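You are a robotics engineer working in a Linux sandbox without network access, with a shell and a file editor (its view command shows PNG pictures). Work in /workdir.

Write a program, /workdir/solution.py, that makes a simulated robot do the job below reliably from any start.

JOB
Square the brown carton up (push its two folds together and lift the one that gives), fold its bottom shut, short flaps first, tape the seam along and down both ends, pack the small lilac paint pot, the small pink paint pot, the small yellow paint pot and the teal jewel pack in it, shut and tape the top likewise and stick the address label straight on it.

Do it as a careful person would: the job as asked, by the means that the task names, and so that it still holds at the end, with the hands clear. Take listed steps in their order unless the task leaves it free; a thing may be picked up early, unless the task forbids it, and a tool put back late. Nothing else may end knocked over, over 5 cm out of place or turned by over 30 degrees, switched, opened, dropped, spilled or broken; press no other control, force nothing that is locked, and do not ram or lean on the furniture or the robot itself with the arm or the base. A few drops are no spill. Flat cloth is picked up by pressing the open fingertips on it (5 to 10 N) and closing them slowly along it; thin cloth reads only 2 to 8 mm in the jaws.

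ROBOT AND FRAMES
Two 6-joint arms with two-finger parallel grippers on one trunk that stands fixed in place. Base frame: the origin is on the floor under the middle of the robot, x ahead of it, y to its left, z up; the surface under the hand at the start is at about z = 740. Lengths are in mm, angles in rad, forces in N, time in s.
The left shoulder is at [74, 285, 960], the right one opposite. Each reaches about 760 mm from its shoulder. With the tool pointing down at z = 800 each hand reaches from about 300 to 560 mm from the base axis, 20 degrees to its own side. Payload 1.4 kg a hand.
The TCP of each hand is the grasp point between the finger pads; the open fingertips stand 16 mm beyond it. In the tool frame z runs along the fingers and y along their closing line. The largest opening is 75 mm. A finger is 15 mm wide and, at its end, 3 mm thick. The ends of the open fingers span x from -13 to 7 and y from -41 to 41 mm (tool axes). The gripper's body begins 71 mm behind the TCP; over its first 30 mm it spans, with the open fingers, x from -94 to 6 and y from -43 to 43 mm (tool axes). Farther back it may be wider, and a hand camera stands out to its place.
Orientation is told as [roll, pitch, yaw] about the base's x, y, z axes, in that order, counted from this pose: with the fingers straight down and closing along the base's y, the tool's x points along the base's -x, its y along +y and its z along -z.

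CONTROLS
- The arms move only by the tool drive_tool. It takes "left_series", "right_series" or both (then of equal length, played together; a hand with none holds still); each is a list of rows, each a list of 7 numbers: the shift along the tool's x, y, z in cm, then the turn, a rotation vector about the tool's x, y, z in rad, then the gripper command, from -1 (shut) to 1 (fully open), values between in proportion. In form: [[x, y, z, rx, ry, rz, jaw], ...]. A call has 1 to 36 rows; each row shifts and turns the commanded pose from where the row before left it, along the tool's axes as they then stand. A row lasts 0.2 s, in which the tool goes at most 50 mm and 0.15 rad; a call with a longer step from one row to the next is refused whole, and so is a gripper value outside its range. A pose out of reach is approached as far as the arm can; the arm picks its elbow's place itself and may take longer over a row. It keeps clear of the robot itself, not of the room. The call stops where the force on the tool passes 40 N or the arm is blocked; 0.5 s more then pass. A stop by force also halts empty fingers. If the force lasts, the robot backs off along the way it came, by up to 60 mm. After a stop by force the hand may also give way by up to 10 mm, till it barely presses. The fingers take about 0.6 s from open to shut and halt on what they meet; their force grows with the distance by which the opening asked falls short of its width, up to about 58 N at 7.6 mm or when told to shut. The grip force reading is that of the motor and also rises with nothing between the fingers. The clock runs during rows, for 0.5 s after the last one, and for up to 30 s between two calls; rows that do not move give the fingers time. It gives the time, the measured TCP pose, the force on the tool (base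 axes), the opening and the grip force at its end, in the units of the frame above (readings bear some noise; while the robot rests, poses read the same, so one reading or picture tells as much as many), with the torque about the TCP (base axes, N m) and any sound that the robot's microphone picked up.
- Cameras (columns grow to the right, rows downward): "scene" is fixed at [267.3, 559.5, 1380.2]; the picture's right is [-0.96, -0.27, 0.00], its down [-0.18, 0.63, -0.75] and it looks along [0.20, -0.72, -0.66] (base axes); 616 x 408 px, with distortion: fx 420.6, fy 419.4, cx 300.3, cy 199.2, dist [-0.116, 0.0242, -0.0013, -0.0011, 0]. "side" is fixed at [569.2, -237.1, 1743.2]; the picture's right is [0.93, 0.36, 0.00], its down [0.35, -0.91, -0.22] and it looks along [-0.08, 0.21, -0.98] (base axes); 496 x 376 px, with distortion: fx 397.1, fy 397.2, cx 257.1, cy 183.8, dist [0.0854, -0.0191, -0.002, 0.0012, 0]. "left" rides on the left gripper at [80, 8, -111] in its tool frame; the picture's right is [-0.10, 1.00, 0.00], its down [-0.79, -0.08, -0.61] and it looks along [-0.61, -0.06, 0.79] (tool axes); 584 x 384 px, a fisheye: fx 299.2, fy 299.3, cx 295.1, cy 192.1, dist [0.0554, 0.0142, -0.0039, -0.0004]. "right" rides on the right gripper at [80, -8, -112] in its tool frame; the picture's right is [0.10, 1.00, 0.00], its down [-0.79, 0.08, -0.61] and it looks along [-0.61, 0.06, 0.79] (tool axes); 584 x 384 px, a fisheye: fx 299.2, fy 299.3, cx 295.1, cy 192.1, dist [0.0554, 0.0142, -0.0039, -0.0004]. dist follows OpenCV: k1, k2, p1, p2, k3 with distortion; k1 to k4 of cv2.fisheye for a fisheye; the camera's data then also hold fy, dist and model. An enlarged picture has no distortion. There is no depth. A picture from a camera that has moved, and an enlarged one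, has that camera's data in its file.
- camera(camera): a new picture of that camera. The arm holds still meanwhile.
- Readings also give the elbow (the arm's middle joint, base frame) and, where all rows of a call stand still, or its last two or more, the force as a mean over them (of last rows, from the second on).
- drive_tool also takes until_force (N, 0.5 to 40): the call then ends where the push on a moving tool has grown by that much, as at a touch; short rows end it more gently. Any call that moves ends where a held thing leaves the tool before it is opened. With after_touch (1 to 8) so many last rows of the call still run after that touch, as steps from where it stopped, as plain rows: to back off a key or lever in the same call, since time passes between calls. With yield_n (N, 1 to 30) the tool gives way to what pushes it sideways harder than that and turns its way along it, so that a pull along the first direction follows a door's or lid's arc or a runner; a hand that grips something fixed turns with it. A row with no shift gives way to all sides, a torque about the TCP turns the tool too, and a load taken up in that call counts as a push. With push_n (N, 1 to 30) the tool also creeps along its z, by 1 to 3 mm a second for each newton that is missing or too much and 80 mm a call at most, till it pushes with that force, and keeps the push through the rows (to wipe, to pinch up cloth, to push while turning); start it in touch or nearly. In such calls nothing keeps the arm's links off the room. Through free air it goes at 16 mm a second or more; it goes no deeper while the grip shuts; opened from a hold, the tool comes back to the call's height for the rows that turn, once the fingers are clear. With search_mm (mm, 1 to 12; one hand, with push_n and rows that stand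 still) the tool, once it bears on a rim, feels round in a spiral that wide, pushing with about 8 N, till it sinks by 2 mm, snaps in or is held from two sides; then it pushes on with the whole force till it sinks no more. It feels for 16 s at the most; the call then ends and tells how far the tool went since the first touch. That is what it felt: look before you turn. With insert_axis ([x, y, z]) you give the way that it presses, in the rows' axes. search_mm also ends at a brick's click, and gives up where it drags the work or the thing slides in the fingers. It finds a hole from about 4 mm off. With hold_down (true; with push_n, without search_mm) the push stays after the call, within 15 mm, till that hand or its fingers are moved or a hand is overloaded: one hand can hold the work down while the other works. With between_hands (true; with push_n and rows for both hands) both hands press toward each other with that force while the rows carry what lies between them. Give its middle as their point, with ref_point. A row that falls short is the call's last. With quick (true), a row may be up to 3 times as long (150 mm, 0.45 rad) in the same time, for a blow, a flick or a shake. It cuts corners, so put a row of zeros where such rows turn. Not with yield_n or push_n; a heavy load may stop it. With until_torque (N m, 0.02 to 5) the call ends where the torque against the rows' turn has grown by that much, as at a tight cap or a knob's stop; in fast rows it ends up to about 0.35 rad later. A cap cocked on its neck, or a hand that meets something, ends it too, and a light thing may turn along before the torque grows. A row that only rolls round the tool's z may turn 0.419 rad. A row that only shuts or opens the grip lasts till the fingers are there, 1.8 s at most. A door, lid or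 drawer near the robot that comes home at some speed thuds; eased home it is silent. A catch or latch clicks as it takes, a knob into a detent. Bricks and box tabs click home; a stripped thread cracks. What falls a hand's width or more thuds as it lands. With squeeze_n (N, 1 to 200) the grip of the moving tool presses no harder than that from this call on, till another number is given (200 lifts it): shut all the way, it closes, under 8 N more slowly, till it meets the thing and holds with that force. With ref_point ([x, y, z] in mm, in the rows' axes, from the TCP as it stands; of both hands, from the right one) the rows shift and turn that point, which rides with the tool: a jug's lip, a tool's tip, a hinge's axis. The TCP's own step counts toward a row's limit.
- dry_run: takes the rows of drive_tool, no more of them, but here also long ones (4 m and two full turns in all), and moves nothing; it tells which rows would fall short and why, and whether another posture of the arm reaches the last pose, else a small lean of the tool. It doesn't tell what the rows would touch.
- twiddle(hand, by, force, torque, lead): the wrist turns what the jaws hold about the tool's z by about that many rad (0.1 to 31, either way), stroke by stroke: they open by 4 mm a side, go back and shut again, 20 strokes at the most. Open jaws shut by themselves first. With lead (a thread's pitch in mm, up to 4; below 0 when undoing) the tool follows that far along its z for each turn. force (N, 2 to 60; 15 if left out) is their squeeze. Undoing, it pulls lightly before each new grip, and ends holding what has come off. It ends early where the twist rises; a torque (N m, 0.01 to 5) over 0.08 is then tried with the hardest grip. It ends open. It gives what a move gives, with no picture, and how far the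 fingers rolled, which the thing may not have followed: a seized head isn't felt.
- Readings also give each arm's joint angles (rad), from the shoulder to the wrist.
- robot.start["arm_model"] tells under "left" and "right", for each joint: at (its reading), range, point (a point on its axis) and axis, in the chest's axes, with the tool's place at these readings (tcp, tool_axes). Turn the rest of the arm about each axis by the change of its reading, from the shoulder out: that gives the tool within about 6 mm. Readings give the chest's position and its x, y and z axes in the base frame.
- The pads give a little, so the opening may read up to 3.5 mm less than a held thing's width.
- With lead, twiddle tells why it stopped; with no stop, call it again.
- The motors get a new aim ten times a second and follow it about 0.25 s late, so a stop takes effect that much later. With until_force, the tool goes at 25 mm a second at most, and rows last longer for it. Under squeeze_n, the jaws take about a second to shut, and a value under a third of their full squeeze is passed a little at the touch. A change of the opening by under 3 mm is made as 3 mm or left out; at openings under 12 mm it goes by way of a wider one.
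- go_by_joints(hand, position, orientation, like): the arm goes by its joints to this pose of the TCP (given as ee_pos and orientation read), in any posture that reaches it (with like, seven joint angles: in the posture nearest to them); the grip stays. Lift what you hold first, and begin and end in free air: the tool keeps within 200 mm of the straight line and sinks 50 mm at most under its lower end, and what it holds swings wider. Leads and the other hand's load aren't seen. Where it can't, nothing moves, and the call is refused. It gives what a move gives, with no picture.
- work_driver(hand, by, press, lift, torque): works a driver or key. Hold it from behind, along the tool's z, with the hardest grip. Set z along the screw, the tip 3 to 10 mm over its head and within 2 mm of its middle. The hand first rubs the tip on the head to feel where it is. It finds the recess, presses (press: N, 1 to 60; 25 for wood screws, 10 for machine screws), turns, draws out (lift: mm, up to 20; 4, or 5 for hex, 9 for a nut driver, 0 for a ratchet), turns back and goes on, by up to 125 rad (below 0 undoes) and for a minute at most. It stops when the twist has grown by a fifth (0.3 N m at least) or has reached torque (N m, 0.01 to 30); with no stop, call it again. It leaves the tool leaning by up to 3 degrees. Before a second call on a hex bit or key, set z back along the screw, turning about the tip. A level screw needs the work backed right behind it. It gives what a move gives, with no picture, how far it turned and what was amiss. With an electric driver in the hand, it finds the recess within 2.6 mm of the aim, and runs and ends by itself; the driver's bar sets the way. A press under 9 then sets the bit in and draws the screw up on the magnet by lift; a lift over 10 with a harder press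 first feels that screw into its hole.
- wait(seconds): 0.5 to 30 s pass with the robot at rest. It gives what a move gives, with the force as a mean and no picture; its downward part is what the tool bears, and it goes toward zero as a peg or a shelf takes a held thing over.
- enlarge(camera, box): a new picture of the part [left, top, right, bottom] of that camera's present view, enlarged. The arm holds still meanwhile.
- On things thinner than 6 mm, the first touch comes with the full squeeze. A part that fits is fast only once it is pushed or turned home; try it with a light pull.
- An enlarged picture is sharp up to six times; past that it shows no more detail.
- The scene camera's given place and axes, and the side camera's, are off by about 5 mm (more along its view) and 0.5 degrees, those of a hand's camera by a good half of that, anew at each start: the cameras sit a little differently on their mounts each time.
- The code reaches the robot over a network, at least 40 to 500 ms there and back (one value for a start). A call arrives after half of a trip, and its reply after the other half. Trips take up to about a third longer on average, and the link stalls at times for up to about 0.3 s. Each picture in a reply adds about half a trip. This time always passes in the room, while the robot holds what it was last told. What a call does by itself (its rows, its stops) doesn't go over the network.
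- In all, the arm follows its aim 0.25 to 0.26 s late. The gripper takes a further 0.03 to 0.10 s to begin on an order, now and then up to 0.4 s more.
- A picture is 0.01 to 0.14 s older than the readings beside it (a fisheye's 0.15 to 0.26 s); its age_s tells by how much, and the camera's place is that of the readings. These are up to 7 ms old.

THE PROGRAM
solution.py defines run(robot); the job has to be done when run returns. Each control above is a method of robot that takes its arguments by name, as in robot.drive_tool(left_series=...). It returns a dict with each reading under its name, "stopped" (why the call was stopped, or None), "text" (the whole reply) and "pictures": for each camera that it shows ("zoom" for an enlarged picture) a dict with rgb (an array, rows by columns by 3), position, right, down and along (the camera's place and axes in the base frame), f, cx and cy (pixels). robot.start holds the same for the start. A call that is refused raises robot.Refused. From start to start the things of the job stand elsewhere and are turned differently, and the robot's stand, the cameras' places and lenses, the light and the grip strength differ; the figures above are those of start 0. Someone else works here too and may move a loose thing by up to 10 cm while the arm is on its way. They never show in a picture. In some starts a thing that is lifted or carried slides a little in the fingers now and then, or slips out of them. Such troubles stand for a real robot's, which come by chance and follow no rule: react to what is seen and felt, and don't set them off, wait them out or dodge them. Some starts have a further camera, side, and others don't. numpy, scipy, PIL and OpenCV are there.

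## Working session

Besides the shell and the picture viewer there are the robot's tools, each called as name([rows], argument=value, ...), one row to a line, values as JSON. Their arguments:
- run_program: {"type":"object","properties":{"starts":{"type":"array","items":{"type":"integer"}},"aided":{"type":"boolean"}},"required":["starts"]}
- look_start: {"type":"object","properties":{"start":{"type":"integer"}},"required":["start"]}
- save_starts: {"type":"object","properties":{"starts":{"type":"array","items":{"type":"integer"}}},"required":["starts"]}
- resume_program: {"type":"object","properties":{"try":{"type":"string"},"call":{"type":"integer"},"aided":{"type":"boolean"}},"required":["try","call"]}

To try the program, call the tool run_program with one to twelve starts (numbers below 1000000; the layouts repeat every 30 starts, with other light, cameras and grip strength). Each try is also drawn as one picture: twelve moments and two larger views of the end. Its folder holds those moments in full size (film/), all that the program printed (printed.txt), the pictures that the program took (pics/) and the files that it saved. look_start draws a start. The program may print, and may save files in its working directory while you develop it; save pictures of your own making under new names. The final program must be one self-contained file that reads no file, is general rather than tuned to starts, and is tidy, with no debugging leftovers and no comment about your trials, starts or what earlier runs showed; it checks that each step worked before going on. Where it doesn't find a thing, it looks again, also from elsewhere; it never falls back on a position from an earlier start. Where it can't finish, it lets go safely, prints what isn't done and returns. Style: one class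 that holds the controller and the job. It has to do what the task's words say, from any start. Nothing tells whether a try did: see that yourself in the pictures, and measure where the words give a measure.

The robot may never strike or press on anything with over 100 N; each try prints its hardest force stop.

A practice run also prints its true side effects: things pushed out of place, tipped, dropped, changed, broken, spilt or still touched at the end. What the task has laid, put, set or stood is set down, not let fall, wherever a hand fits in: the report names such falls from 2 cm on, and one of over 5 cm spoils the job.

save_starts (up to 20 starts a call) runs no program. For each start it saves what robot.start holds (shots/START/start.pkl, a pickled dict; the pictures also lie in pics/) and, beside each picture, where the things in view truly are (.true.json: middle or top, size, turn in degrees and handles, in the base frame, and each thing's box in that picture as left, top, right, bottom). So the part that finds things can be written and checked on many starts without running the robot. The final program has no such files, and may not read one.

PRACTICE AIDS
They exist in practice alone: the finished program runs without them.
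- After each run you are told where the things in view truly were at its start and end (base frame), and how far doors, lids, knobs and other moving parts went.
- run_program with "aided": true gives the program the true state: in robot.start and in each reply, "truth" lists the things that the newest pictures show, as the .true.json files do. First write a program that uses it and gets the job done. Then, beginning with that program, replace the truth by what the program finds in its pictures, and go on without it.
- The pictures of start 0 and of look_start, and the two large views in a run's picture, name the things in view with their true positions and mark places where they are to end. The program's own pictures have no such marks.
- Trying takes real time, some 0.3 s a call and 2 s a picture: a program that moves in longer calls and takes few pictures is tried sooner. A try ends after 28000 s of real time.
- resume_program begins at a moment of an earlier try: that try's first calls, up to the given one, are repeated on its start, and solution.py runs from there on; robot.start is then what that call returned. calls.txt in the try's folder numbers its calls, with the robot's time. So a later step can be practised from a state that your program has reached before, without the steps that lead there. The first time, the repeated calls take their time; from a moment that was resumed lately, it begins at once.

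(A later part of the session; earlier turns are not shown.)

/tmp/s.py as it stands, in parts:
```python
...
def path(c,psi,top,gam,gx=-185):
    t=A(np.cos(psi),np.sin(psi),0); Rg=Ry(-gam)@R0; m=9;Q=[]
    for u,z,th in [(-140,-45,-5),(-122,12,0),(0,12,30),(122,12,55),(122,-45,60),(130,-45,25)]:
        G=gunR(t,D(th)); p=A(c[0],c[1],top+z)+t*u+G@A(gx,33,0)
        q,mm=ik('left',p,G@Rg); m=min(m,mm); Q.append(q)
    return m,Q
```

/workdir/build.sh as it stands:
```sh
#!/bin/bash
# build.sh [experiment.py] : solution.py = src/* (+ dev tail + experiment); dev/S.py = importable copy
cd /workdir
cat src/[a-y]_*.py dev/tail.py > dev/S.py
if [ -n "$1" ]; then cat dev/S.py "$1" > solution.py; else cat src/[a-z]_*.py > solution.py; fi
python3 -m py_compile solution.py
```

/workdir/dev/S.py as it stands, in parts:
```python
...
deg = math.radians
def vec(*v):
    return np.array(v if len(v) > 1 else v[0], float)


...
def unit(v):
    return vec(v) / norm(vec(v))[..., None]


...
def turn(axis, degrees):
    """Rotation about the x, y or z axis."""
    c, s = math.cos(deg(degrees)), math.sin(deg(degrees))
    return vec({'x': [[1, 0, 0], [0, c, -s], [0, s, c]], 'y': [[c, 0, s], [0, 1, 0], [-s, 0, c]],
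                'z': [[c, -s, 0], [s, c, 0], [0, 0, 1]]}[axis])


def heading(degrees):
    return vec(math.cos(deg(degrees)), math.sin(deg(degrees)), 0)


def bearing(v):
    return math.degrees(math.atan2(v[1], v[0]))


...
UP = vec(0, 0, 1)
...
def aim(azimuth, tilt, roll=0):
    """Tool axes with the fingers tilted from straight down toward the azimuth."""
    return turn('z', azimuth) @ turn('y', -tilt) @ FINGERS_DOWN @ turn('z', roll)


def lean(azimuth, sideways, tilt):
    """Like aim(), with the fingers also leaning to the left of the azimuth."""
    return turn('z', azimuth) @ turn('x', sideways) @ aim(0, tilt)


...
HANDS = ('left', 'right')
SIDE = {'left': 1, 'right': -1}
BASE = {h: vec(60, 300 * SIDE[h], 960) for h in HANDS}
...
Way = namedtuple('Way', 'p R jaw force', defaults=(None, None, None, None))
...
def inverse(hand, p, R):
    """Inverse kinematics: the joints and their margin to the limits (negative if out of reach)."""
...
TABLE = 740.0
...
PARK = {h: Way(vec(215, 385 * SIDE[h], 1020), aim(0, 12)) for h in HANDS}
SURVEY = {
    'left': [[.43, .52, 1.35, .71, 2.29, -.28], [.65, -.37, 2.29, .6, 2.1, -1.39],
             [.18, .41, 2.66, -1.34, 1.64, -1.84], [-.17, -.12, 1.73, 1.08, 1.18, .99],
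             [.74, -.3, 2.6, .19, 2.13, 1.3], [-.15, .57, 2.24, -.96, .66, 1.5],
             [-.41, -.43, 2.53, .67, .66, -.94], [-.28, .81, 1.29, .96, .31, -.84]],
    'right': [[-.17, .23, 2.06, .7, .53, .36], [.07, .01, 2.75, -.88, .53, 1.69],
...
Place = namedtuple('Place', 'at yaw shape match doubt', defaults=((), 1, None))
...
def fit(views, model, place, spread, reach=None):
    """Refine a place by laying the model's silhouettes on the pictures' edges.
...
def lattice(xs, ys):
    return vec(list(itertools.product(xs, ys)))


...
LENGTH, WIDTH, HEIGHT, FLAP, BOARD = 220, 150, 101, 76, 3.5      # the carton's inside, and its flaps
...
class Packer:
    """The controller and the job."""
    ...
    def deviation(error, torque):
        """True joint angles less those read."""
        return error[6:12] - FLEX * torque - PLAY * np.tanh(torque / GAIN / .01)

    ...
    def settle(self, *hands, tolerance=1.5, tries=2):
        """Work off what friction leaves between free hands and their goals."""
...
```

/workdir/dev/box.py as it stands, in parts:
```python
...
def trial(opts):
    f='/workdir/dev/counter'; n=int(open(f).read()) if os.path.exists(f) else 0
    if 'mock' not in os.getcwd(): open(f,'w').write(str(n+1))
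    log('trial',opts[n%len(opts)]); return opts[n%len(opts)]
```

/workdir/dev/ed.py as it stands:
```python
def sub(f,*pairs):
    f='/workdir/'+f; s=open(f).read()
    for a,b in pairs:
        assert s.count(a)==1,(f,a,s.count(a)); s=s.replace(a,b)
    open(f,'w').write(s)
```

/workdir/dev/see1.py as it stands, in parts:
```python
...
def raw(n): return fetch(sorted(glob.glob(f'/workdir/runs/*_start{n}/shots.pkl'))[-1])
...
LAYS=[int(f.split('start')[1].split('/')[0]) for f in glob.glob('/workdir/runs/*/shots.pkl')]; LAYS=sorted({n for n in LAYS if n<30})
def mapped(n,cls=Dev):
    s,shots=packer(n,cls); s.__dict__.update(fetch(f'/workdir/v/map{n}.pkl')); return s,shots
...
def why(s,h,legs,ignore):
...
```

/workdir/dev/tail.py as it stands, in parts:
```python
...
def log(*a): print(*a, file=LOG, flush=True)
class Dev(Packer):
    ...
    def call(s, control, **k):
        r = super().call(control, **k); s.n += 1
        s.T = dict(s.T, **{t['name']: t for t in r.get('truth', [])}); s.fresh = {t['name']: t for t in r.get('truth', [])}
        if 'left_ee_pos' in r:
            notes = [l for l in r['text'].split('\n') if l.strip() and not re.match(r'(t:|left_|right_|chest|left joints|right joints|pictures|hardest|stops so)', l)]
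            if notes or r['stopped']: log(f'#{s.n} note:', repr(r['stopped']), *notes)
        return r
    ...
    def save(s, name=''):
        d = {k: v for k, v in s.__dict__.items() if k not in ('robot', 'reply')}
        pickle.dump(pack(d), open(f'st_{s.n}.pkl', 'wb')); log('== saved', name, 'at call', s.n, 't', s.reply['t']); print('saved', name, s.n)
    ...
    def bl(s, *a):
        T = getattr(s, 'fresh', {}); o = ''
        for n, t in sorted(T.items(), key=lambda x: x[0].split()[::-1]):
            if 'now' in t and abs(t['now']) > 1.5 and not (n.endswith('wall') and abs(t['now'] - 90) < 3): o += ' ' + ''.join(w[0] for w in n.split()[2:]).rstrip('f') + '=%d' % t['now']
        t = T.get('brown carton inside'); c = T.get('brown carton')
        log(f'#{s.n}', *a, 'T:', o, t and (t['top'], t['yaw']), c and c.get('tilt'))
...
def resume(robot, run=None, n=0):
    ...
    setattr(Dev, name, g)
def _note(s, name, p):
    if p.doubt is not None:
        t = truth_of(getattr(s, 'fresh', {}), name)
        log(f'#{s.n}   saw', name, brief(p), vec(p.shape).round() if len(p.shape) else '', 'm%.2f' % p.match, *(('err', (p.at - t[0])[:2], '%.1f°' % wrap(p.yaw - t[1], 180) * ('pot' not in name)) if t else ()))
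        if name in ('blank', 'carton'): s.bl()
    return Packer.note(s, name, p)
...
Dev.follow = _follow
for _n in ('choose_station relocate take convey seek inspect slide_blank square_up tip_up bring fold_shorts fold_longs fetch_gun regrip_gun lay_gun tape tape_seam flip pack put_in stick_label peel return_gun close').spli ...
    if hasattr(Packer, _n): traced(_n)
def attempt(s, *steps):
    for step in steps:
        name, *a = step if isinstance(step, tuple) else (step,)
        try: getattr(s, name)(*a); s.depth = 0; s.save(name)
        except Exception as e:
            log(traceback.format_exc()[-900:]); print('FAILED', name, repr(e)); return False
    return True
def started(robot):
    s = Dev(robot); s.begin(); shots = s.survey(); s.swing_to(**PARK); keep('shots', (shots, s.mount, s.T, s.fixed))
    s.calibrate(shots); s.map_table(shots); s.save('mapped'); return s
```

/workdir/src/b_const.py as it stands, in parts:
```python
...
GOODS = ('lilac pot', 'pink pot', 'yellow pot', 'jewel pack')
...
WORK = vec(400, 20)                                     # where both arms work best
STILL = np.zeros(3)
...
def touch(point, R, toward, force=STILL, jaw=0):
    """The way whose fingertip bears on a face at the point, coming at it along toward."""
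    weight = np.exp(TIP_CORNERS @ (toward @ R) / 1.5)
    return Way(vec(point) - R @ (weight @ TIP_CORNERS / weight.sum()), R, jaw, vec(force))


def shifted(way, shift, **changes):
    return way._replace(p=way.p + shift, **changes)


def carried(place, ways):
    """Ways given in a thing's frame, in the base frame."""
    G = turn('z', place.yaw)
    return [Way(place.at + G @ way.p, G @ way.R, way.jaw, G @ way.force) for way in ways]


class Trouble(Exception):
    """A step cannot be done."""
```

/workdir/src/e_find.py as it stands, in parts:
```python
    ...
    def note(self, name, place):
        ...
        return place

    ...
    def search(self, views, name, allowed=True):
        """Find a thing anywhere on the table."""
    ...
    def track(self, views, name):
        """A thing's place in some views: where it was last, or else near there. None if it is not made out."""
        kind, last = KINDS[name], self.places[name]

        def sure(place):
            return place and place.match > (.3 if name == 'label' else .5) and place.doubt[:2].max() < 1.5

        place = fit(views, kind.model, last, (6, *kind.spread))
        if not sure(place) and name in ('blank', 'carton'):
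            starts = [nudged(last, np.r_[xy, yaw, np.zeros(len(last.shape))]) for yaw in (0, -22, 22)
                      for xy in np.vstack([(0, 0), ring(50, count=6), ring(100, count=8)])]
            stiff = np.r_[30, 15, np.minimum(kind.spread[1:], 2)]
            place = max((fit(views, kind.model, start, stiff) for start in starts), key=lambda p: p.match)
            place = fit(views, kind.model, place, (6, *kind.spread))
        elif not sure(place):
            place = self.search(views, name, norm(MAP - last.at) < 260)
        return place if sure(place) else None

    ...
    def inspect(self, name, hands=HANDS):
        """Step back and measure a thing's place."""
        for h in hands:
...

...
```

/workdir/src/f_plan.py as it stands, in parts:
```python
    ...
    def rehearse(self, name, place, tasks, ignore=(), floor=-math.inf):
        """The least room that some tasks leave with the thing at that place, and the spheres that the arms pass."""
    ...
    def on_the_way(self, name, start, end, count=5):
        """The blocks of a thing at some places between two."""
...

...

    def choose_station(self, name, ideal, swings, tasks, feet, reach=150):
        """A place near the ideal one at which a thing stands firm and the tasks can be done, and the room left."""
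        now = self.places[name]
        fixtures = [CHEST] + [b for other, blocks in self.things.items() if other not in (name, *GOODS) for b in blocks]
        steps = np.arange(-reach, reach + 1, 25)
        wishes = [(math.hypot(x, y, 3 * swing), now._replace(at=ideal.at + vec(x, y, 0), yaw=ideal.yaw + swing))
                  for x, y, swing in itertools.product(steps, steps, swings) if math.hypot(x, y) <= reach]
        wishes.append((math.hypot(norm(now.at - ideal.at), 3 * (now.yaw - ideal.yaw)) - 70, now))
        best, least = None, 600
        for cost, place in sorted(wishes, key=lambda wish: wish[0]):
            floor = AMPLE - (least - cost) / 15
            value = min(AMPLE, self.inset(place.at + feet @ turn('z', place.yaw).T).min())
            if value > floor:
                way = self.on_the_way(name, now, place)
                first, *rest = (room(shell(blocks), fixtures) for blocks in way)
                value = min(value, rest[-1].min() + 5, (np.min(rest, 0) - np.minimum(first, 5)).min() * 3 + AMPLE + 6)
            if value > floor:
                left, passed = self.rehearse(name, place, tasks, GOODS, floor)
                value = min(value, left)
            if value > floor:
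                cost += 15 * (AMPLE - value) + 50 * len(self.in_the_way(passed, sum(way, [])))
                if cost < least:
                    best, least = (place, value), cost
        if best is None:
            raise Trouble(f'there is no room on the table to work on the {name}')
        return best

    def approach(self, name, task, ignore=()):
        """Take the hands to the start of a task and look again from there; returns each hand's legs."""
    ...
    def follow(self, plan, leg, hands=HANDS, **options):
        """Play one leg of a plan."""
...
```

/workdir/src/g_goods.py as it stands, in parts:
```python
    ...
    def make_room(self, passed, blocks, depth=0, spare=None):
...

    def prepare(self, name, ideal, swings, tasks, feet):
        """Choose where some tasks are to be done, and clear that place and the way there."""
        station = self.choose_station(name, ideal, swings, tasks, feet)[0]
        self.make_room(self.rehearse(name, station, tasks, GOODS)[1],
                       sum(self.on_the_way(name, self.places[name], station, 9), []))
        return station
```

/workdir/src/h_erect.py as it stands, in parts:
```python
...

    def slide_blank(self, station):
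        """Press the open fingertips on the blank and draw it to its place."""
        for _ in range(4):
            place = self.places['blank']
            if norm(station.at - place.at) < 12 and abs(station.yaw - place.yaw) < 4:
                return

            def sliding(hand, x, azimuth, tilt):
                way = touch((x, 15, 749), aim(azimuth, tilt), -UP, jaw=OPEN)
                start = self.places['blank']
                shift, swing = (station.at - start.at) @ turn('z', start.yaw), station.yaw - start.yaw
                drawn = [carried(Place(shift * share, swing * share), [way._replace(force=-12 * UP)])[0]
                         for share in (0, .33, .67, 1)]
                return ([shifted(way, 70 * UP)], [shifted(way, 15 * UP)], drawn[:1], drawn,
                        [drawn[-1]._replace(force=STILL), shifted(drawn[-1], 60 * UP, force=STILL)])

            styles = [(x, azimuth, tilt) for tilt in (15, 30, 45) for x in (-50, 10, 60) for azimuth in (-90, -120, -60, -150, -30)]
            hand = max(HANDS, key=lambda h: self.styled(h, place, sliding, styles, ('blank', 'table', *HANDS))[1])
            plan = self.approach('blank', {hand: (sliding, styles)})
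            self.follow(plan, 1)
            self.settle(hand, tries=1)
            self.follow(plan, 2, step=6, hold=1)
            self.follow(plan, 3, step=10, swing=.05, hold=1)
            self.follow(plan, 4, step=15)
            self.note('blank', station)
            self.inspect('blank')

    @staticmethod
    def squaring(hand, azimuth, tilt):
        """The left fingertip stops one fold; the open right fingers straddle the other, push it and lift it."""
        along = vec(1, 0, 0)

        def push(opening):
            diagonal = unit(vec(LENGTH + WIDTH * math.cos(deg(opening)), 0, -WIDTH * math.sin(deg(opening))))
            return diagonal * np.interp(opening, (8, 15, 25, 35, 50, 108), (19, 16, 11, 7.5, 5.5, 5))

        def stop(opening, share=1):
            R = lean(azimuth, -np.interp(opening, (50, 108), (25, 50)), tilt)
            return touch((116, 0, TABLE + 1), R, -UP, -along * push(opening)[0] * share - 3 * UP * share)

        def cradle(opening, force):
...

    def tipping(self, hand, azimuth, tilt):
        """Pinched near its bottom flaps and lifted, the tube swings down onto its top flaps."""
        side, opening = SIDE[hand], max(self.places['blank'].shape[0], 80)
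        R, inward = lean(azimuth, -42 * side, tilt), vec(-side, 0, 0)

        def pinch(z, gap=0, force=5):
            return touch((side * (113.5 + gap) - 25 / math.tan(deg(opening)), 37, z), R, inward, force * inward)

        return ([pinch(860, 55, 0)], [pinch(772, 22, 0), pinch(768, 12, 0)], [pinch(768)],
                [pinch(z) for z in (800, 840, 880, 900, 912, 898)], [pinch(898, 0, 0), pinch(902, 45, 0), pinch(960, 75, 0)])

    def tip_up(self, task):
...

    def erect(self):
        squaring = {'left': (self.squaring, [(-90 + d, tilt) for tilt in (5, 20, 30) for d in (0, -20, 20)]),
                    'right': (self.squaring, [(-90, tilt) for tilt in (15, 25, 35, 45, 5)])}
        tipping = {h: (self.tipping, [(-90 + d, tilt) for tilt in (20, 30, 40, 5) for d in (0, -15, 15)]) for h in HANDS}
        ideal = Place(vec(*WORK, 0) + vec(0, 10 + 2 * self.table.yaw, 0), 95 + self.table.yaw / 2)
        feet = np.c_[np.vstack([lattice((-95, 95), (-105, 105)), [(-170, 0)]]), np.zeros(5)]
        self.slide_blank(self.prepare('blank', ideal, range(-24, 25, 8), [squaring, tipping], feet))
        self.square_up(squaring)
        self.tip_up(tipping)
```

```bash
cd /workdir; for r in 064_start5 064_start4; do echo "=== $r"; grep -v '^#[0-9]* T:' runs/$r/log.txt | cut -c1-130 | sed -n '9,75p' | grep -v "^  File\|^    \+[~^]"; done
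```

```text
=== 064_start5
== saved mapped at call 30 t 59.7
#30 t60 > choose_station blank (400 31 95°)
    station (425 31 95°) 14
#30 t60 > relocate yellow pot 0
#30 t60 >> take yellow pot 0
#35   saw yellow pot (343 -267 1°)  m0.97 err [3.9 1.9] 
#40   saw yellow pot (343 -268 1°)  m0.92 err [4.  1.3] 
#41   leg 1 r err [-7. -2.  0.] F [0. 1. 1.] w64 
#45   leg 2 r err [-5. -1. -0.] F [1. 0. 2.] w64 
#49   leg 3 r err [-2. -0. -1.] F [-1. -0. -3.] w44 
#50 t115 >> convey yellow pot
#53   leg 1 r err [-5. -1.  0.] F [1. 0. 1.] w44 
#56   leg 2 r err [-3.  1. -1.] F [ 0. -1.  1.] w44 
#59   leg 3 r err [ 2. -0. -0.] F [-1. -0. -2.] w57 
#60 t130 > relocate pink pot 0
#60 t130 >> take pink pot 0
#65   saw pink pot (472 -241 0°)  m0.93 err [4.4 2.5] 
#70   saw pink pot (472 -241 0°)  m0.92 err [4.1 2.7] 
#71   leg 1 r err [-4. -0.  1.] F [0. 1. 2.] w63 
#74   leg 2 r err [ 0.  0. -0.] F [-0.  0.  1.] w63 
#77   leg 3 r err [-2. -1. -2.] F [ 0.  1. -3.] w44 
#78 t154 >> convey pink pot
#81   leg 1 r err [-6.  1. -1.] F [0. 0. 1.] w44 
#84   leg 2 r err [-1.  1. -1.] F [0. 1. 2.] w44 
#87   leg 3 r err [ 1.  1. -3.] F [ 0.  0. -2.] w58 
#88 t170 > slide_blank (425 31 95°)
#94   saw blank (500 53 82°) [1.] m0.83 err [3.4 7.4] 0.1°
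#95   leg 1 l err [-3.  1.  0.] F [ 1. -1.  1.] w75 
#98   leg 2 l err [-2.  3.  3.] F [ 2. -1. 19.] w75 
#100   leg 3 l err [36. 12.  4.] F [ 7.  1. 11.] w75 
#102   leg 4 l err [ 4.  1. -5.] F [-1.  0. -2.] w75 
#103   saw blank (425 31 95°) [2.] m0.91 err [-40.   1.] 9.2°
#103 t195 >> inspect blank
#109   saw blank (467 34 87°) [1.] m0.91 err [2.2 3.9] 1.2°
#115   saw blank (468 37 87°) [1.] m0.89 err [3.2 6.8] 0.7°
#116   leg 1 l err [-5.  5.  0.] F [-0. -1.  2.] w75 
#119   leg 2 l err [-1.  3.  3.] F [-1. -1. 19.] w75 
#121   leg 3 l err [27.  6.  4.] F [ 7. -0. 12.] w75 
#123   leg 4 l err [ 5.  3. -6.] F [ 1.  0. -2.] w75 
#124   saw blank (425 31 95°) [2.] m0.91 err [-34.   3.] 8.2°
#124 t228 >> inspect blank
#130   saw blank (461 32 88°) [1.] m0.93 err [2.4 3.7] 0.9°
#136   saw blank (463 35 87°) [2.] m0.87 err [3.5 7.4] 0.4°
#137   leg 1 l err [-5.  4. -0.] F [-1. -1.  3.] w75 
#140   leg 2 l err [-1.  2.  3.] F [-1.  0. 18.] w75 
#142   leg 3 l err [24.  3.  4.] F [ 5. -1. 12.] w75 
#144   leg 4 l err [ 4.  2. -6.] F [-1.  1. -2.] w75 
#145   saw blank (425 31 95°) [2.] m0.91 err [-29.   3.] 7.2°
#145 t262 >> inspect blank
#151   saw blank (456 32 89°) [2.] m0.89 err [1.5 3.5] 1.0°
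#157   saw blank (458 35 88°) [1.] m0.86 err [3.6 6.9] 0.3°
#158   leg 1 l err [-4.  3.  1.] F [ 1. -1.  2.] w75 
#161   leg 2 l err [0. 1. 3.] F [ 1. -2. 19.] w75 
#163   leg 3 l err [21.  1.  4.] F [ 4. -2. 13.] w75 
#165   leg 4 l err [ 4.  3. -6.] F [-1.  0. -2.] w75 
#166   saw blank (425 31 95°) [2.] m0.91 err [-26.   3.] 6.2°
#166 t292 >> inspect blank
#172   saw blank (452 31 90°) [2.] m0.91 err [1.  3.4] 0.8°
#172 t300 > square_up
#177   saw blank (454 32 89°) [2.] m0.96 err [2.7 3.6] -0.0°
#178   leg 1 l err [-8.  3. -5.] F [1. 0. 2.] w0 r err [-9. -2. -5.] F [ 0. -2.  1.] w60 
#182   leg 2 l err [-3. 10.  1.] F [-9. 27. 14.] w0 r err [-1. 10.  2.] F [ -2. -15.   3.] w61 
#185   leg 3 l err [13. 33.  2.] F [-4. 13. 11.] w0 r err [ -29. -129.  -47.] F [ -6. -28.   8.] w61 
#187   leg 4 l err [ 4. -3.  2.] F [-1.  1. -2.] w0 r err [-61. -38. -72.] F [-2. -2.  1.] w60 
#189   leg 5 r err [-35. -20. -47.] F [-3. -4.  2.] w60 
#193   leg 6 r err [1. 2. 1.] F [-1.  1. -2.] w60 
#194   saw blank (454 32 89°) [85.] m0.96 err [ 17.7 -14.4] 9.0°
=== 064_start4
== saved mapped at call 30 t 45.1
#30 t45 > choose_station blank (400 120 118°)
    station (400 120 118°) 9
#30 t45 > relocate pink pot 0
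#30 t45 >> take pink pot 0
#35   saw pink pot (517 -125 -4°)  m0.95 err [-3.3 -0.6] 
#40   saw pink pot (517 -125 -4°)  m0.94 err [-3.3 -1. ] 
#41   leg 1 r err [-2.  2.  4.] F [1. 0. 2.] w64 
#45   leg 2 r err [-2. -1.  2.] F [1. 0. 2.] w64 
#49   leg 3 r err [-5. -3. -8.] F [-1. -0. -3.] w43 
#50 t90 >> convey pink pot
#53   leg 1 r err [-2. -0.  2.] F [ 0. -0.  1.] w43 
#56   leg 2 r err [1. 1. 1.] F [1. 1. 1.] w43 
#59   leg 3 r err [-2. -1. -6.] F [-0.  2. -2.] w58 
#60 t99 > slide_blank (400 120 118°)
#65   saw blank (434 133 155°) [1.] m0.90 err [-3.5  0.4] -0.1°
#66   leg 1 r err [-6. -1.  1.] F [1. 0. 2.] w75 
#69   leg 2 r err [-4. -1.  2.] F [-3.  1. 19.] w75 
#71   leg 3 r err [22.  7.  4.] F [6. 4. 8.] w75 
#73   leg 4 r err [ 4. -3. -4.] F [-1. -1. -3.] w75 
#74   saw blank (400 120 118°) [2.] m0.91 err [-16.  -4.] -31.5°
#74 t114 >> inspect blank
#80   saw blank (413 124 148°) [1.] m0.94 err [-2.8 -0.3] -0.6°
#86   saw blank (412 125 149°) [1.] m0.89 err [-3.8  0.8] -0.4°
#87   leg 1 r err [-5. -5. -1.] F [1. 1. 2.] w75 
#90   leg 2 r err [-2.  1.  3.] F [-0.  0. 18.] w75 
#92   leg 3 r err [17.  6.  4.] F [6. 3. 9.] w75 
#94   leg 4 r err [ 5. -3. -3.] F [ 0. -1. -2.] w75 
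#95   saw blank (400 120 118°) [2.] m0.91 err [-8.  0.] -29.5°
#95 t138 >> inspect blank
#101   saw blank (403 120 147°) [2.] m0.93 err [-5.  -0.1] 0.2°
#107   saw blank (405 120 147°) [2.] m0.92 err [-2.7 -0.1] 0.1°
#108   leg 1 l err [-6.  0. -1.] F [-0. -0.  2.] w75 
#111   leg 2 l err [ 0. -0.  5.] F [-1. -0. 19.] w75 
#113   leg 3 l err [11. -4.  6.] F [ 4. -3. 14.] w75 
#115   leg 4 l err [ 1. -2. -4.] F [-1.  1. -3.] w75 
#116   saw blank (400 120 118°) [2.] m0.91 err [-7.  0.] -29.5°
#116 t165 >> inspect blank
#122   saw blank (403 121 147°) [1.] m0.92 err [-3.6  1.5] -0.1°
#128   saw blank (402 121 147°) [1.] m0.89 err [-4.5  1.2] 0.1°
#129   leg 1 r err [-4. -3. -1.] F [1. 0. 1.] w75 
#132   leg 2 r err [-4. -0.  3.] F [-0. -0. 17.] w75 
#134   leg 3 r err [14.  8.  4.] F [4. 3. 9.] w75 
#136   leg 4 r err [ 5. -1. -2.] F [ 0. -0. -1.] w75 
#137   saw blank (400 120 118°) [2.] m0.91 err [-2.  4.] -29.5°
#137 t190 >> inspect blank
#143   saw blank (398 117 147°) [2.] m0.94 err [-4.4  1. ] 0.2°
#143 t196 > square_up
Traceback (most recent call last):
<run_path>.Trouble: the left hand cannot get at the blank
```

```bash
cd /workdir; export OMP_NUM_THREADS=1 OPENBLAS_NUM_THREADS=1; cd v; cat > ../dev/t.py <<'E'
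from see1 import *
np.set_printoptions(precision=1,suppress=True,linewidth=200)
A=[]
for n in LAYS:
    shots=raw(n)[0]; o=''
    for h in HANDS:
        J=[j for v,j in shots if v.name==h]; goal=vec(SURVEY[h]); prev=np.vstack([inverse(h,*PARK[h][:2])[0],goal[:-1]]); d=np.sign(goal-prev)
        e=vec([q+Packer.deviation(np.zeros(18),t) for q,t in J])-goal
        big=abs(goal-prev)>.05
        lag=-(e*d*big).sum(0)/big.sum(0); off=((e+lag*d)*big).sum(0)/big.sum(0); sd=np.sqrt((((e+lag*d-off)*big)**2).sum(0)/big.sum(0))
        o+=f' lag {lag*1000} off {off*1000}'; A.append((lag,off,sd))
    if n<6: print(n,o)
A=vec(A)*1000; print('mean',A.mean(0)); print('std',A.std(0))
E
python3 ../dev/t.py
```

```text
0  lag [-2.3 -1.7 -3.5 -0.9  4.3  3.2] off [ 1.1 -1.8  3.   0.1  0.1  1.9] lag [-0.  -2.6 -1.9  1.6  2.4  2.9] off [ 1.3 -4.9  2.5  4.5  6.9  0.5]
1  lag [-1.6 -1.  -5.7 -8.4  2.7  1.3] off [-3.2 -1.4 -4.2  6.8 -2.8 -2.9] lag [ 1.9  1.9 -3.3 -1.5  2.8  4.2] off [ 1.3 -5.2  3.6 -2.5  4.7  2.6]
2  lag [-1.7  1.2  3.3  6.   0.6 -1.1] off [ 1.5 -4.8  4.8 -0.8  1.3  4.1] lag [-0.4 -4.  -0.7 -1.6  1.6  3.4] off [ 1.9 -3.4  2.7  2.4  3.8 -0.3]
3  lag [-2.1 -1.3  1.4  0.9  2.2  3.3] off [ 3.1 -6.7  7.2  0.9  1.3  3.1] lag [ 0.8 -3.  -2.9 -3.7  1.5  3.9] off [ 3.9 -3.6  2.7 -0.8  5.   3.2]
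4  lag [-3.5 -1.1 -2.4 -3.   3.  -1.2] off [ 0.8 -2.8  2.9  4.6 -0.2 -1.3] lag [-0.7 -3.8 -5.8 -6.   2.9  0.9] off [ 2.3 -0.7 -1.2  4.1  5.4  2. ]
5  lag [-1.8  0.8 -0.1  2.2  4.5  3.5] off [-0.  -4.8  5.5 -0.9 -1.2  2.6] lag [-0.3 -3.7 -3.2  5.8  2.4  1. ] off [-0.  -3.  -0.7  8.   1.5 -3.3]
mean [[11.2 10.  14.9 26.2 13.1 33.6]
 [ 4.5 -2.5 -6.   3.8  4.4  9.3]
 [14.7 15.1 18.5 29.7 12.7 42.6]]
std [[ 47.1  46.4  72.  105.2  38.  123. ]
 [ 58.6  24.2  41.5  64.3  65.7  42.2]
 [ 38.8  41.2  53.4  89.7  33.7 146.9]]
```

```bash
cd /workdir; export OMP_NUM_THREADS=1 OPENBLAS_NUM_THREADS=1; cd v; cat > ../dev/t.py <<'E'
from see1 import *
for n in LAYS:
    shots=raw(n)[0]
    for h in HANDS:
        J=[j for v,j in shots if v.name==h]; goal=vec(SURVEY[h])
        e=abs(vec([q for q,t in J])-goal).max(1)
        if e.max()>.06: print(n,h,e*100)
E
python3 ../dev/t.py; grep -h note ../runs/063*/log.txt ../runs/064*/log.txt ../runs/040*/log.txt | cut -c1-200 | sort | uniq -c | head
```

```text
15 left [ 54.6  63.9   3.5 122.2 126.2   5.5 110.8  11. ]
15 right [ 59.1 120.4   3.9  66.9 213.9  10.3  64.3   7.8]
      1 #12 note: None the right forearm leant on something, up to 9 N
      1 #15 note: 'stopped in row 17 (right hand): the arm was blocked; the commanded pose is now the measured one' the right forearm leant on something, up to 28 N stopped in row 17 (right hand): the arm was
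      1 #18 note: 'stopped in row 8 (right hand): the arm was blocked; the commanded pose is now the measured one' the right forearm leant on something, up to 34 N stopped in row 8 (right hand): the arm was b
      1 #24 note: 'stopped in row 9 (right hand): the force on the tool passed its limit at 53 N (the readings are from after the stop); the commanded pose is now the measured one' stopped in row 9 (right han
      1 #3 note: 'stopped in row 11 (right hand): the arm was blocked (forearm on something outside); the commanded pose is now the measured one' the right forearm leant on something, up to 18 N stopped in ro
      1 #30 note: 'stopped in row 8 (right hand): the arm was blocked; the commanded pose is now the measured one' the right forearm leant on something, up to 21 N stopped in row 8 (right hand): the arm was b
      1 #6 note: 'stopped in row 6 (right hand): the arm was blocked (forearm on something outside); the commanded pose is now the measured one' the right forearm leant on something, up to 41 N stopped in row
      1 #9 note: 'stopped in row 8 (right hand): the arm was blocked (forearm on something outside); the commanded pose is now the measured one' the right forearm leant on something, up to 29 N stopped in row
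```

```bash
cd /workdir; export OMP_NUM_THREADS=1 OPENBLAS_NUM_THREADS=1; cat > /tmp/e.py <<'E'
import sys,re; sys.path.insert(0,'/workdir/dev')
from ed import sub
s=open('/workdir/src/h_erect.py').read()
a=s.index('    def slide_blank'); b=s.index('    def tipping')
s=s[:a]+'''    def slide_blank(self, station):
        """Press a fingertip of each hand on the blank and draw it to its place."""
        def sliding(hand, x, azimuth, tilt):
            way = touch((x, 15, 750), aim(azimuth, tilt), -UP)
            ways = towed(way._replace(force=-4 * UP), self.places['blank'], station, 2.5)
            return ([shifted(way, 60 * UP)], [shifted(way, 14 * UP)], [way._replace(force=-4 * UP)], ways,
                    [shifted(ways[-1], 10 * UP, force=STILL), shifted(ways[-1], 60 * UP, force=STILL)])

        place, task = self.places['blank'], {}
        for h, xs in zip(HANDS, ((60, 20), (-190, -150))):
            ahead = bearing((place.at + station.at) / 2 - BASE[h]) - (place.yaw + station.yaw) / 2 + 15 * SIDE[h]
            task[h] = sliding, [(x, ahead + d, tilt) for tilt in (15, 30, 45, 58) for x in xs for d in (0, -25, 25)]
        plan = self.approach('blank', task)
        self.follow(plan, 1, hold=1)
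        self.follow(plan, 2, step=6, hold=1)
        self.follow(plan, 3, step=10, swing=.05, hold=1)
        self.follow(plan, 4, step=15)
        self.note('blank', station)
        self.inspect('blank')

    @staticmethod
    def far_fold(opening):
        """The fold that rises as the blank opens, and the push toward the other fold that keeps it rising."""
        fold = vec(-LENGTH / 2, 0, TABLE + BOARD) + WIDTH * heading(180 - opening)[[0, 2, 1]]
        return fold, unit(vec(LENGTH / 2, 0, TABLE) - fold) * np.interp(opening, (8, 15, 25, 35, 50, 108), (22, 18, 13, 9, 6.5, 5))

    def stopping(self, openings, azimuth, tilt):
        """The left fingertip, leaning away on the table, stops the lower layer at the near fold."""
        def stop(opening, push):
            R = lean(azimuth, -np.interp(opening, (50, 108), (32, 50)), tilt)
            return touch((LENGTH / 2 + 5, 0, TABLE + 1.5), R, -UP, (-push, 0, -2 * (push > 0) - .07 * push))

        way, last = stop(2, 0), stop(openings[-1], 0)
        return ([shifted(way, vec(16, 0, 60))], [shifted(way, vec(12, 0, 12))], [shifted(way, vec(10, 0, 1)), stop(2, 5)],
                [stop(a, self.far_fold(a)[1][0]) for a in openings],
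                [last, shifted(last, vec(25, 0, 25)), Way(vec(170, 0, 880), lean(azimuth, -25, tilt), 0, STILL)])

    def breaking(self, hand, azimuth, tilt):
        """The shut right fingers overhang the far fold, lift it and push till the layers part."""
        def wedge(opening, push):
            R = lean(azimuth, -6 - .1 * opening, tilt)
            return Way(self.far_fold(opening)[0] + BOARD * UP - R @ vec(1.5, 5.5, 4), R, 0, vec(push))

        rising = (9, 10, 15, 25, 35, 50, 65)
        if hand == 'left':
            legs = self.stopping((2, *rising), azimuth, tilt)
            first = legs[3][0]
            legs[3][:2] = [first._replace(force=first.force * share) for share in (.4, self.effort)]
            return legs
        way = wedge(2, STILL)
        return ([shifted(way, vec(-14, 0, 60))], [shifted(way, vec(-12, 0, 14))], [shifted(way, vec(-10, 0, 1)), wedge(2, (5, 0, -1))],
                [wedge(9, self.far_fold(9)[1] * .4)] + [wedge(a, self.far_fold(a)[1] * (self.effort if a == 9 else 1)) for a in rising],
                [wedge(48, (2, 0, -1)), wedge(36, STILL), shifted(wedge(30, STILL), vec(-20, 0, 15)), shifted(wedge(30, STILL), vec(-30, 0, 60))])

    def squaring(self, hand, azimuth, tilt):
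        """The open right fingers straddle the far fold and take it over, beyond square."""
        R, now = lean(azimuth, 22, tilt), self.places['blank'].shape[0]

        def cradle(opening, force=STILL):
            fold = self.far_fold(opening)[0] + BOARD * UP
            return touch(fold + vec(-BOARD + 19 / math.tan(deg(max(opening, 90))), 0, -19) + 25 * R[:, 1], R, -UP, force, 50)

        now = now if now > 12 else 25
        openings = np.linspace(now + 6, 108, 7)
        if hand == 'left':
            return self.stopping(openings, azimuth, tilt)
        way, square = cradle(now), cradle(90)
        return ([shifted(way, vec(-16, 0, 60))], [shifted(way, vec(-14, 0, 20))], [shifted(way, vec(-12, 0, 3)), cradle(now, (4, 0, -1))],
                [cradle(a, self.far_fold(a)[1] - 2 * UP) for a in openings], [cradle(108, (1, 0, -11))] * 3,
                [cradle(a, (1.5, 0, -push)) for a, push in ((118, 10), (126, 9), (131, 8))],
                [cradle(a, (0, 0, -2)) for a in (122, 108, 95)] + [shifted(square, vec(x, 0, z)) for x, z in ((-10, 6), (-45, 12), (-75, 50))])

    def open_blank(self, task, expected):
        """Push the blank's folds together; returns the angle at which it stays."""
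        plan = self.approach('blank', task)
        self.follow(plan, 1, step=15)
        self.settle(*HANDS)
        self.follow(plan, 2, step=5, hold=1)
        self.follow(plan, 3, step=6)
        self.follow(plan, 4, step=12)
        if len(plan['right']) > 5:
            self.follow(plan, 5, ['right'], step=6)
            for _ in range(2):
                self.call('wait', seconds=30)
            self.follow(plan, 6, ['right'], step=8)
        self.note('blank', self.places['blank']._replace(shape=(expected,)))
        return self.inspect('blank').shape[0]

'''+s[b:]
a=s.index('    def erect(')
s=s[:a]+'''    def erect(self):
        """Square the blank up and stand it on its top flaps."""
        stops = [(-90 + d, tilt) for tilt in (5, 20, 30) for d in (0, -20, 20)]
        breaking = {'left': (self.breaking, stops), 'right': (self.breaking, [(-90, tilt) for tilt in (12, 22, 32, 42)])}
        squaring = {'left': (self.squaring, stops), 'right': (self.squaring, [(-90, tilt) for tilt in (15, 25, 35, 45, 5)])}
        tipping = {h: (self.tipping, [(-90 + d, tilt) for tilt in (20, 30, 40, 5) for d in (0, -15, 15)]) for h in HANDS}
        ideal = Place(vec(*WORK, 0) + vec(0, 10 + 2 * self.table.yaw, 0), 95 + self.table.yaw / 2)
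        feet = np.c_[np.vstack([lattice((-95, 95), (-105, 105)), [(-170, 0)]]), np.zeros(5)]
        self.effort = 1.1
        self.position('blank', self.slide_blank, ideal, range(-24, 25, 8), [breaking, squaring, tipping], feet)
        for _ in range(7):
            opening = self.places['blank'].shape[0]
            if opening > 76:
                return self.tip_up(tipping)
            if self.open_blank(*((breaking, 25) if opening < 13 else (squaring, 85))) < 13:
                self.effort = min(self.effort + .15, 1.4)
        raise Trouble('the carton does not square up')
'''
open('/workdir/src/h_erect.py','w').write(s)
sub('src/b_const.py',('''class Trouble''','''def towed(way, start, end, drag=0):
    """Ways that take a hand along with a thing from one place to another, in the frame of the first."""
    shift, swing = (end.at - start.at) @ turn('z', start.yaw), end.yaw - start.yaw
    ways = [carried(Place(shift * share, swing * share), [way])[0] for share in np.linspace(0, 1, 5)]
    return [w._replace(force=w.force + drag * unit(ways[-1].p - way.p + 1e-6)) for w in ways]


class Trouble'''))
sub('src/g_goods.py',('''    def prepare(self, name, ideal, swings, tasks, feet):
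        """Choose where some tasks are to be done, and clear that place and the way there."""
        station = self.choose_station(name, ideal, swings, tasks, feet)[0]
        self.make_room(self.rehearse(name, station, tasks, GOODS)[1],
                       sum(self.on_the_way(name, self.places[name], station, 9), []))
        return station
''','''    def position(self, name, mover, ideal, swings, tasks, feet):
        """Clear a place at which some tasks can be done, and have the mover bring a thing there."""
        for bonus in (70, 110, 160, 250):
            station = self.choose_station(name, ideal, swings, tasks, feet, bonus)[0]
            self.make_room(self.rehearse(name, station, tasks, GOODS)[1],
                           sum(self.on_the_way(name, self.places[name], station, 9), []))
            if station is self.places[name]:
                return
            mover(station)
'''))
sub('src/f_plan.py',('tasks, feet, reach=150):','tasks, feet, bonus, reach=150):'),('ideal.yaw)) - 70, now))','ideal.yaw)) - bonus, now))'))
sub('src/e_find.py',('''        place = fit(views, kind.model, last, (6, *kind.spread))
        if not sure(place) and name in ('blank', 'carton'):
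''','''        place = fit(views, kind.model, last, (6, *kind.spread))
        if name == 'blank' and place.match < .75:
            starts = [last._replace(shape=(opening,)) for opening in (2, 12, 25, 40, 55, 70, 85)]
            last = place = max((fit(views, kind.model, start, (14, 6, 6)) for start in starts), key=lambda p: p.match)
        if not sure(place) and name in ('blank', 'carton'):
'''))
sub('dev/tail.py',('''def _note(s, name, p):
    if p.doubt is not None:
''','''def _note(s, name, p):
    if p.doubt is not None and sys._getframe(1).f_code.co_name in ('locate', 'approach', 'seek', 'map_table'):
'''),('square_up tip_up','open_blank tip_up'),("if k not in ('robot', 'reply')}","if k not in ('robot', 'reply', 'spy')}"))
E
python3 /tmp/e.py; cat > x/e1.py <<'E'
def run(robot):
    s=again(robot,'064',30); s.spy=lambda: (s.call('camera',camera='scene'), s.bl())
    attempt(s,'erect')
E
cat >> dev/tail.py <<'E'
def again(robot, run, n):
    "resume from the state saved by that run on this start"
    start = re.search(r'_start(\d+)', os.getcwd()).group(1); return resume(robot, f'{run}_start{start}', n)
E
./build.sh x/e1.py; cd v; cat > ../dev/t.py <<'E'
from see1 import *
s,_=mapped(24); pl=s.places['blank']; s.effort=1.1
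ig=('blank','table',*HANDS,*GOODS)
for f in (s.breaking,s.squaring):
 for h,st in (('left',(-90,20)),('right',(-90,15))):
    print(h,st,why(s,h,[carried(pl,l) for l in f(h,*st)],ig))
    for l in f(h,*st): print('  ',[ ((w.p+16*w.R[:,2])[[0,2]].round().astype(int).tolist(),w.force[[0,2]].round().astype(int).tolist()) for w in l])
E
python3 ../dev/t.py
```

```text
left (-90, 20) 49:j2@0 35:tabl@0 23:tabl@1 23:tabl@0 23:tabl@0
   [([131, 804], [0, 0])]
   [([127, 756], [0, 0])]
   [([125, 745], [0, 0]), ([115, 744], [-5, -2])]
   [([115, 744], [-9, -1]), ([115, 744], [-24, -4]), ([115, 744], [-21, -3]), ([115, 744], [-18, -3]), ([115, 744], [-13, -3]), ([115, 744], [-9, -3]), ([115, 744], [-6, -2]), ([115, 744], [-5, -2])]
   [([115, 744], [0, 0]), ([140, 769], [0, 0]), ([164, 866], [0, 0])]
right (-90, 15) 47:labe@0 33:tabl@0 20:tabl@1 38:tabl@0 66:j3@3
   [([-281, 802], [0, 0])]
   [([-279, 756], [0, 0])]
   [([-277, 743], [0, 0]), ([-267, 742], [5, -1])]
   [([-265, 760], [9, -1]), ([-265, 760], [24, -2]), ([-265, 763], [21, -2]), ([-262, 775], [18, -2]), ([-253, 800], [13, -2]), ([-240, 823], [9, -2]), ([-214, 852], [6, -2]), ([-181, 873], [5, -3])]
   [([-218, 848], [2, -1]), ([-239, 825], [0, 0]), ([-267, 827], [0, 0]), ([-277, 872], [0, 0])]
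left (-90, 20) 49:j2@0 35:tabl@0 23:tabl@1 10:tape@6 9:tape@1
   [([131, 804], [0, 0])]
   [([127, 756], [0, 0])]
   [([125, 745], [0, 0]), ([115, 744], [-5, -2])]
   [([115, 744], [-10, -3]), ([115, 744], [-7, -3]), ([115, 744], [-6, -2]), ([115, 744], [-5, -2]), ([115, 744], [-5, -2]), ([115, 744], [-4, -2]), ([115, 744], [-4, -2])]
   [([115, 744], [0, 0]), ([140, 769], [0, 0]), ([164, 866], [0, 0])]
right (-90, 15) 59:j3@0 44:labe@0 33:labe@0 54:labe@0 74:j3@0 78:j3@0 42:j3@5
   [([-242, 863], [0, 0])]
   [([-240, 823], [0, 0])]
   [([-238, 806], [0, 0]), ([-226, 803], [4, -1])]
   [([-218, 816], [10, -4]), ([-198, 843], [7, -4]), ([-172, 864], [6, -4]), ([-142, 880], [5, -5]), ([-110, 888], [5, -5]), ([-78, 889], [4, -5]), ([-49, 882], [4, -5])]
   [([-49, 882], [1, -11]), ([-49, 882], [1, -11]), ([-49, 882], [1, -11])]
   [([-29, 872], [2, -10]), ([-15, 861], [2, -9]), ([-8, 852], [2, -8])]
   [([-22, 866], [0, -2]), ([-49, 882], [0, -2]), ([-78, 889], [0, -2]), ([-100, 895], [0, 0]), ([-135, 901], [0, 0]), ([-165, 939], [0, 0])]
```

```bash
cd /workdir; cat > x/e1.py <<'E'
def run(robot):
    s=started(robot); s.spy=lambda: (s.call('camera',camera='scene'), s.bl())
    attempt(s,'erect')
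E
./build.sh x/e1.py; cat > dev/lg.sh <<'E'
#!/bin/bash
# lg.sh run_start [from-line-regex] [width] : compact log
sed -n "/${2:-saved mapped}/,\$p" /workdir/runs/$1/log.txt | grep -v "^  File\|^    *[~^]\+$" | sed 's/\. / /g; s/\.\]/]/g; s/\[ */[/g; s/  */ /g; s/\.0\b//g' | cut -c1-${3:-130}
E
chmod +x dev/lg.sh
```

```text
(no output)
```

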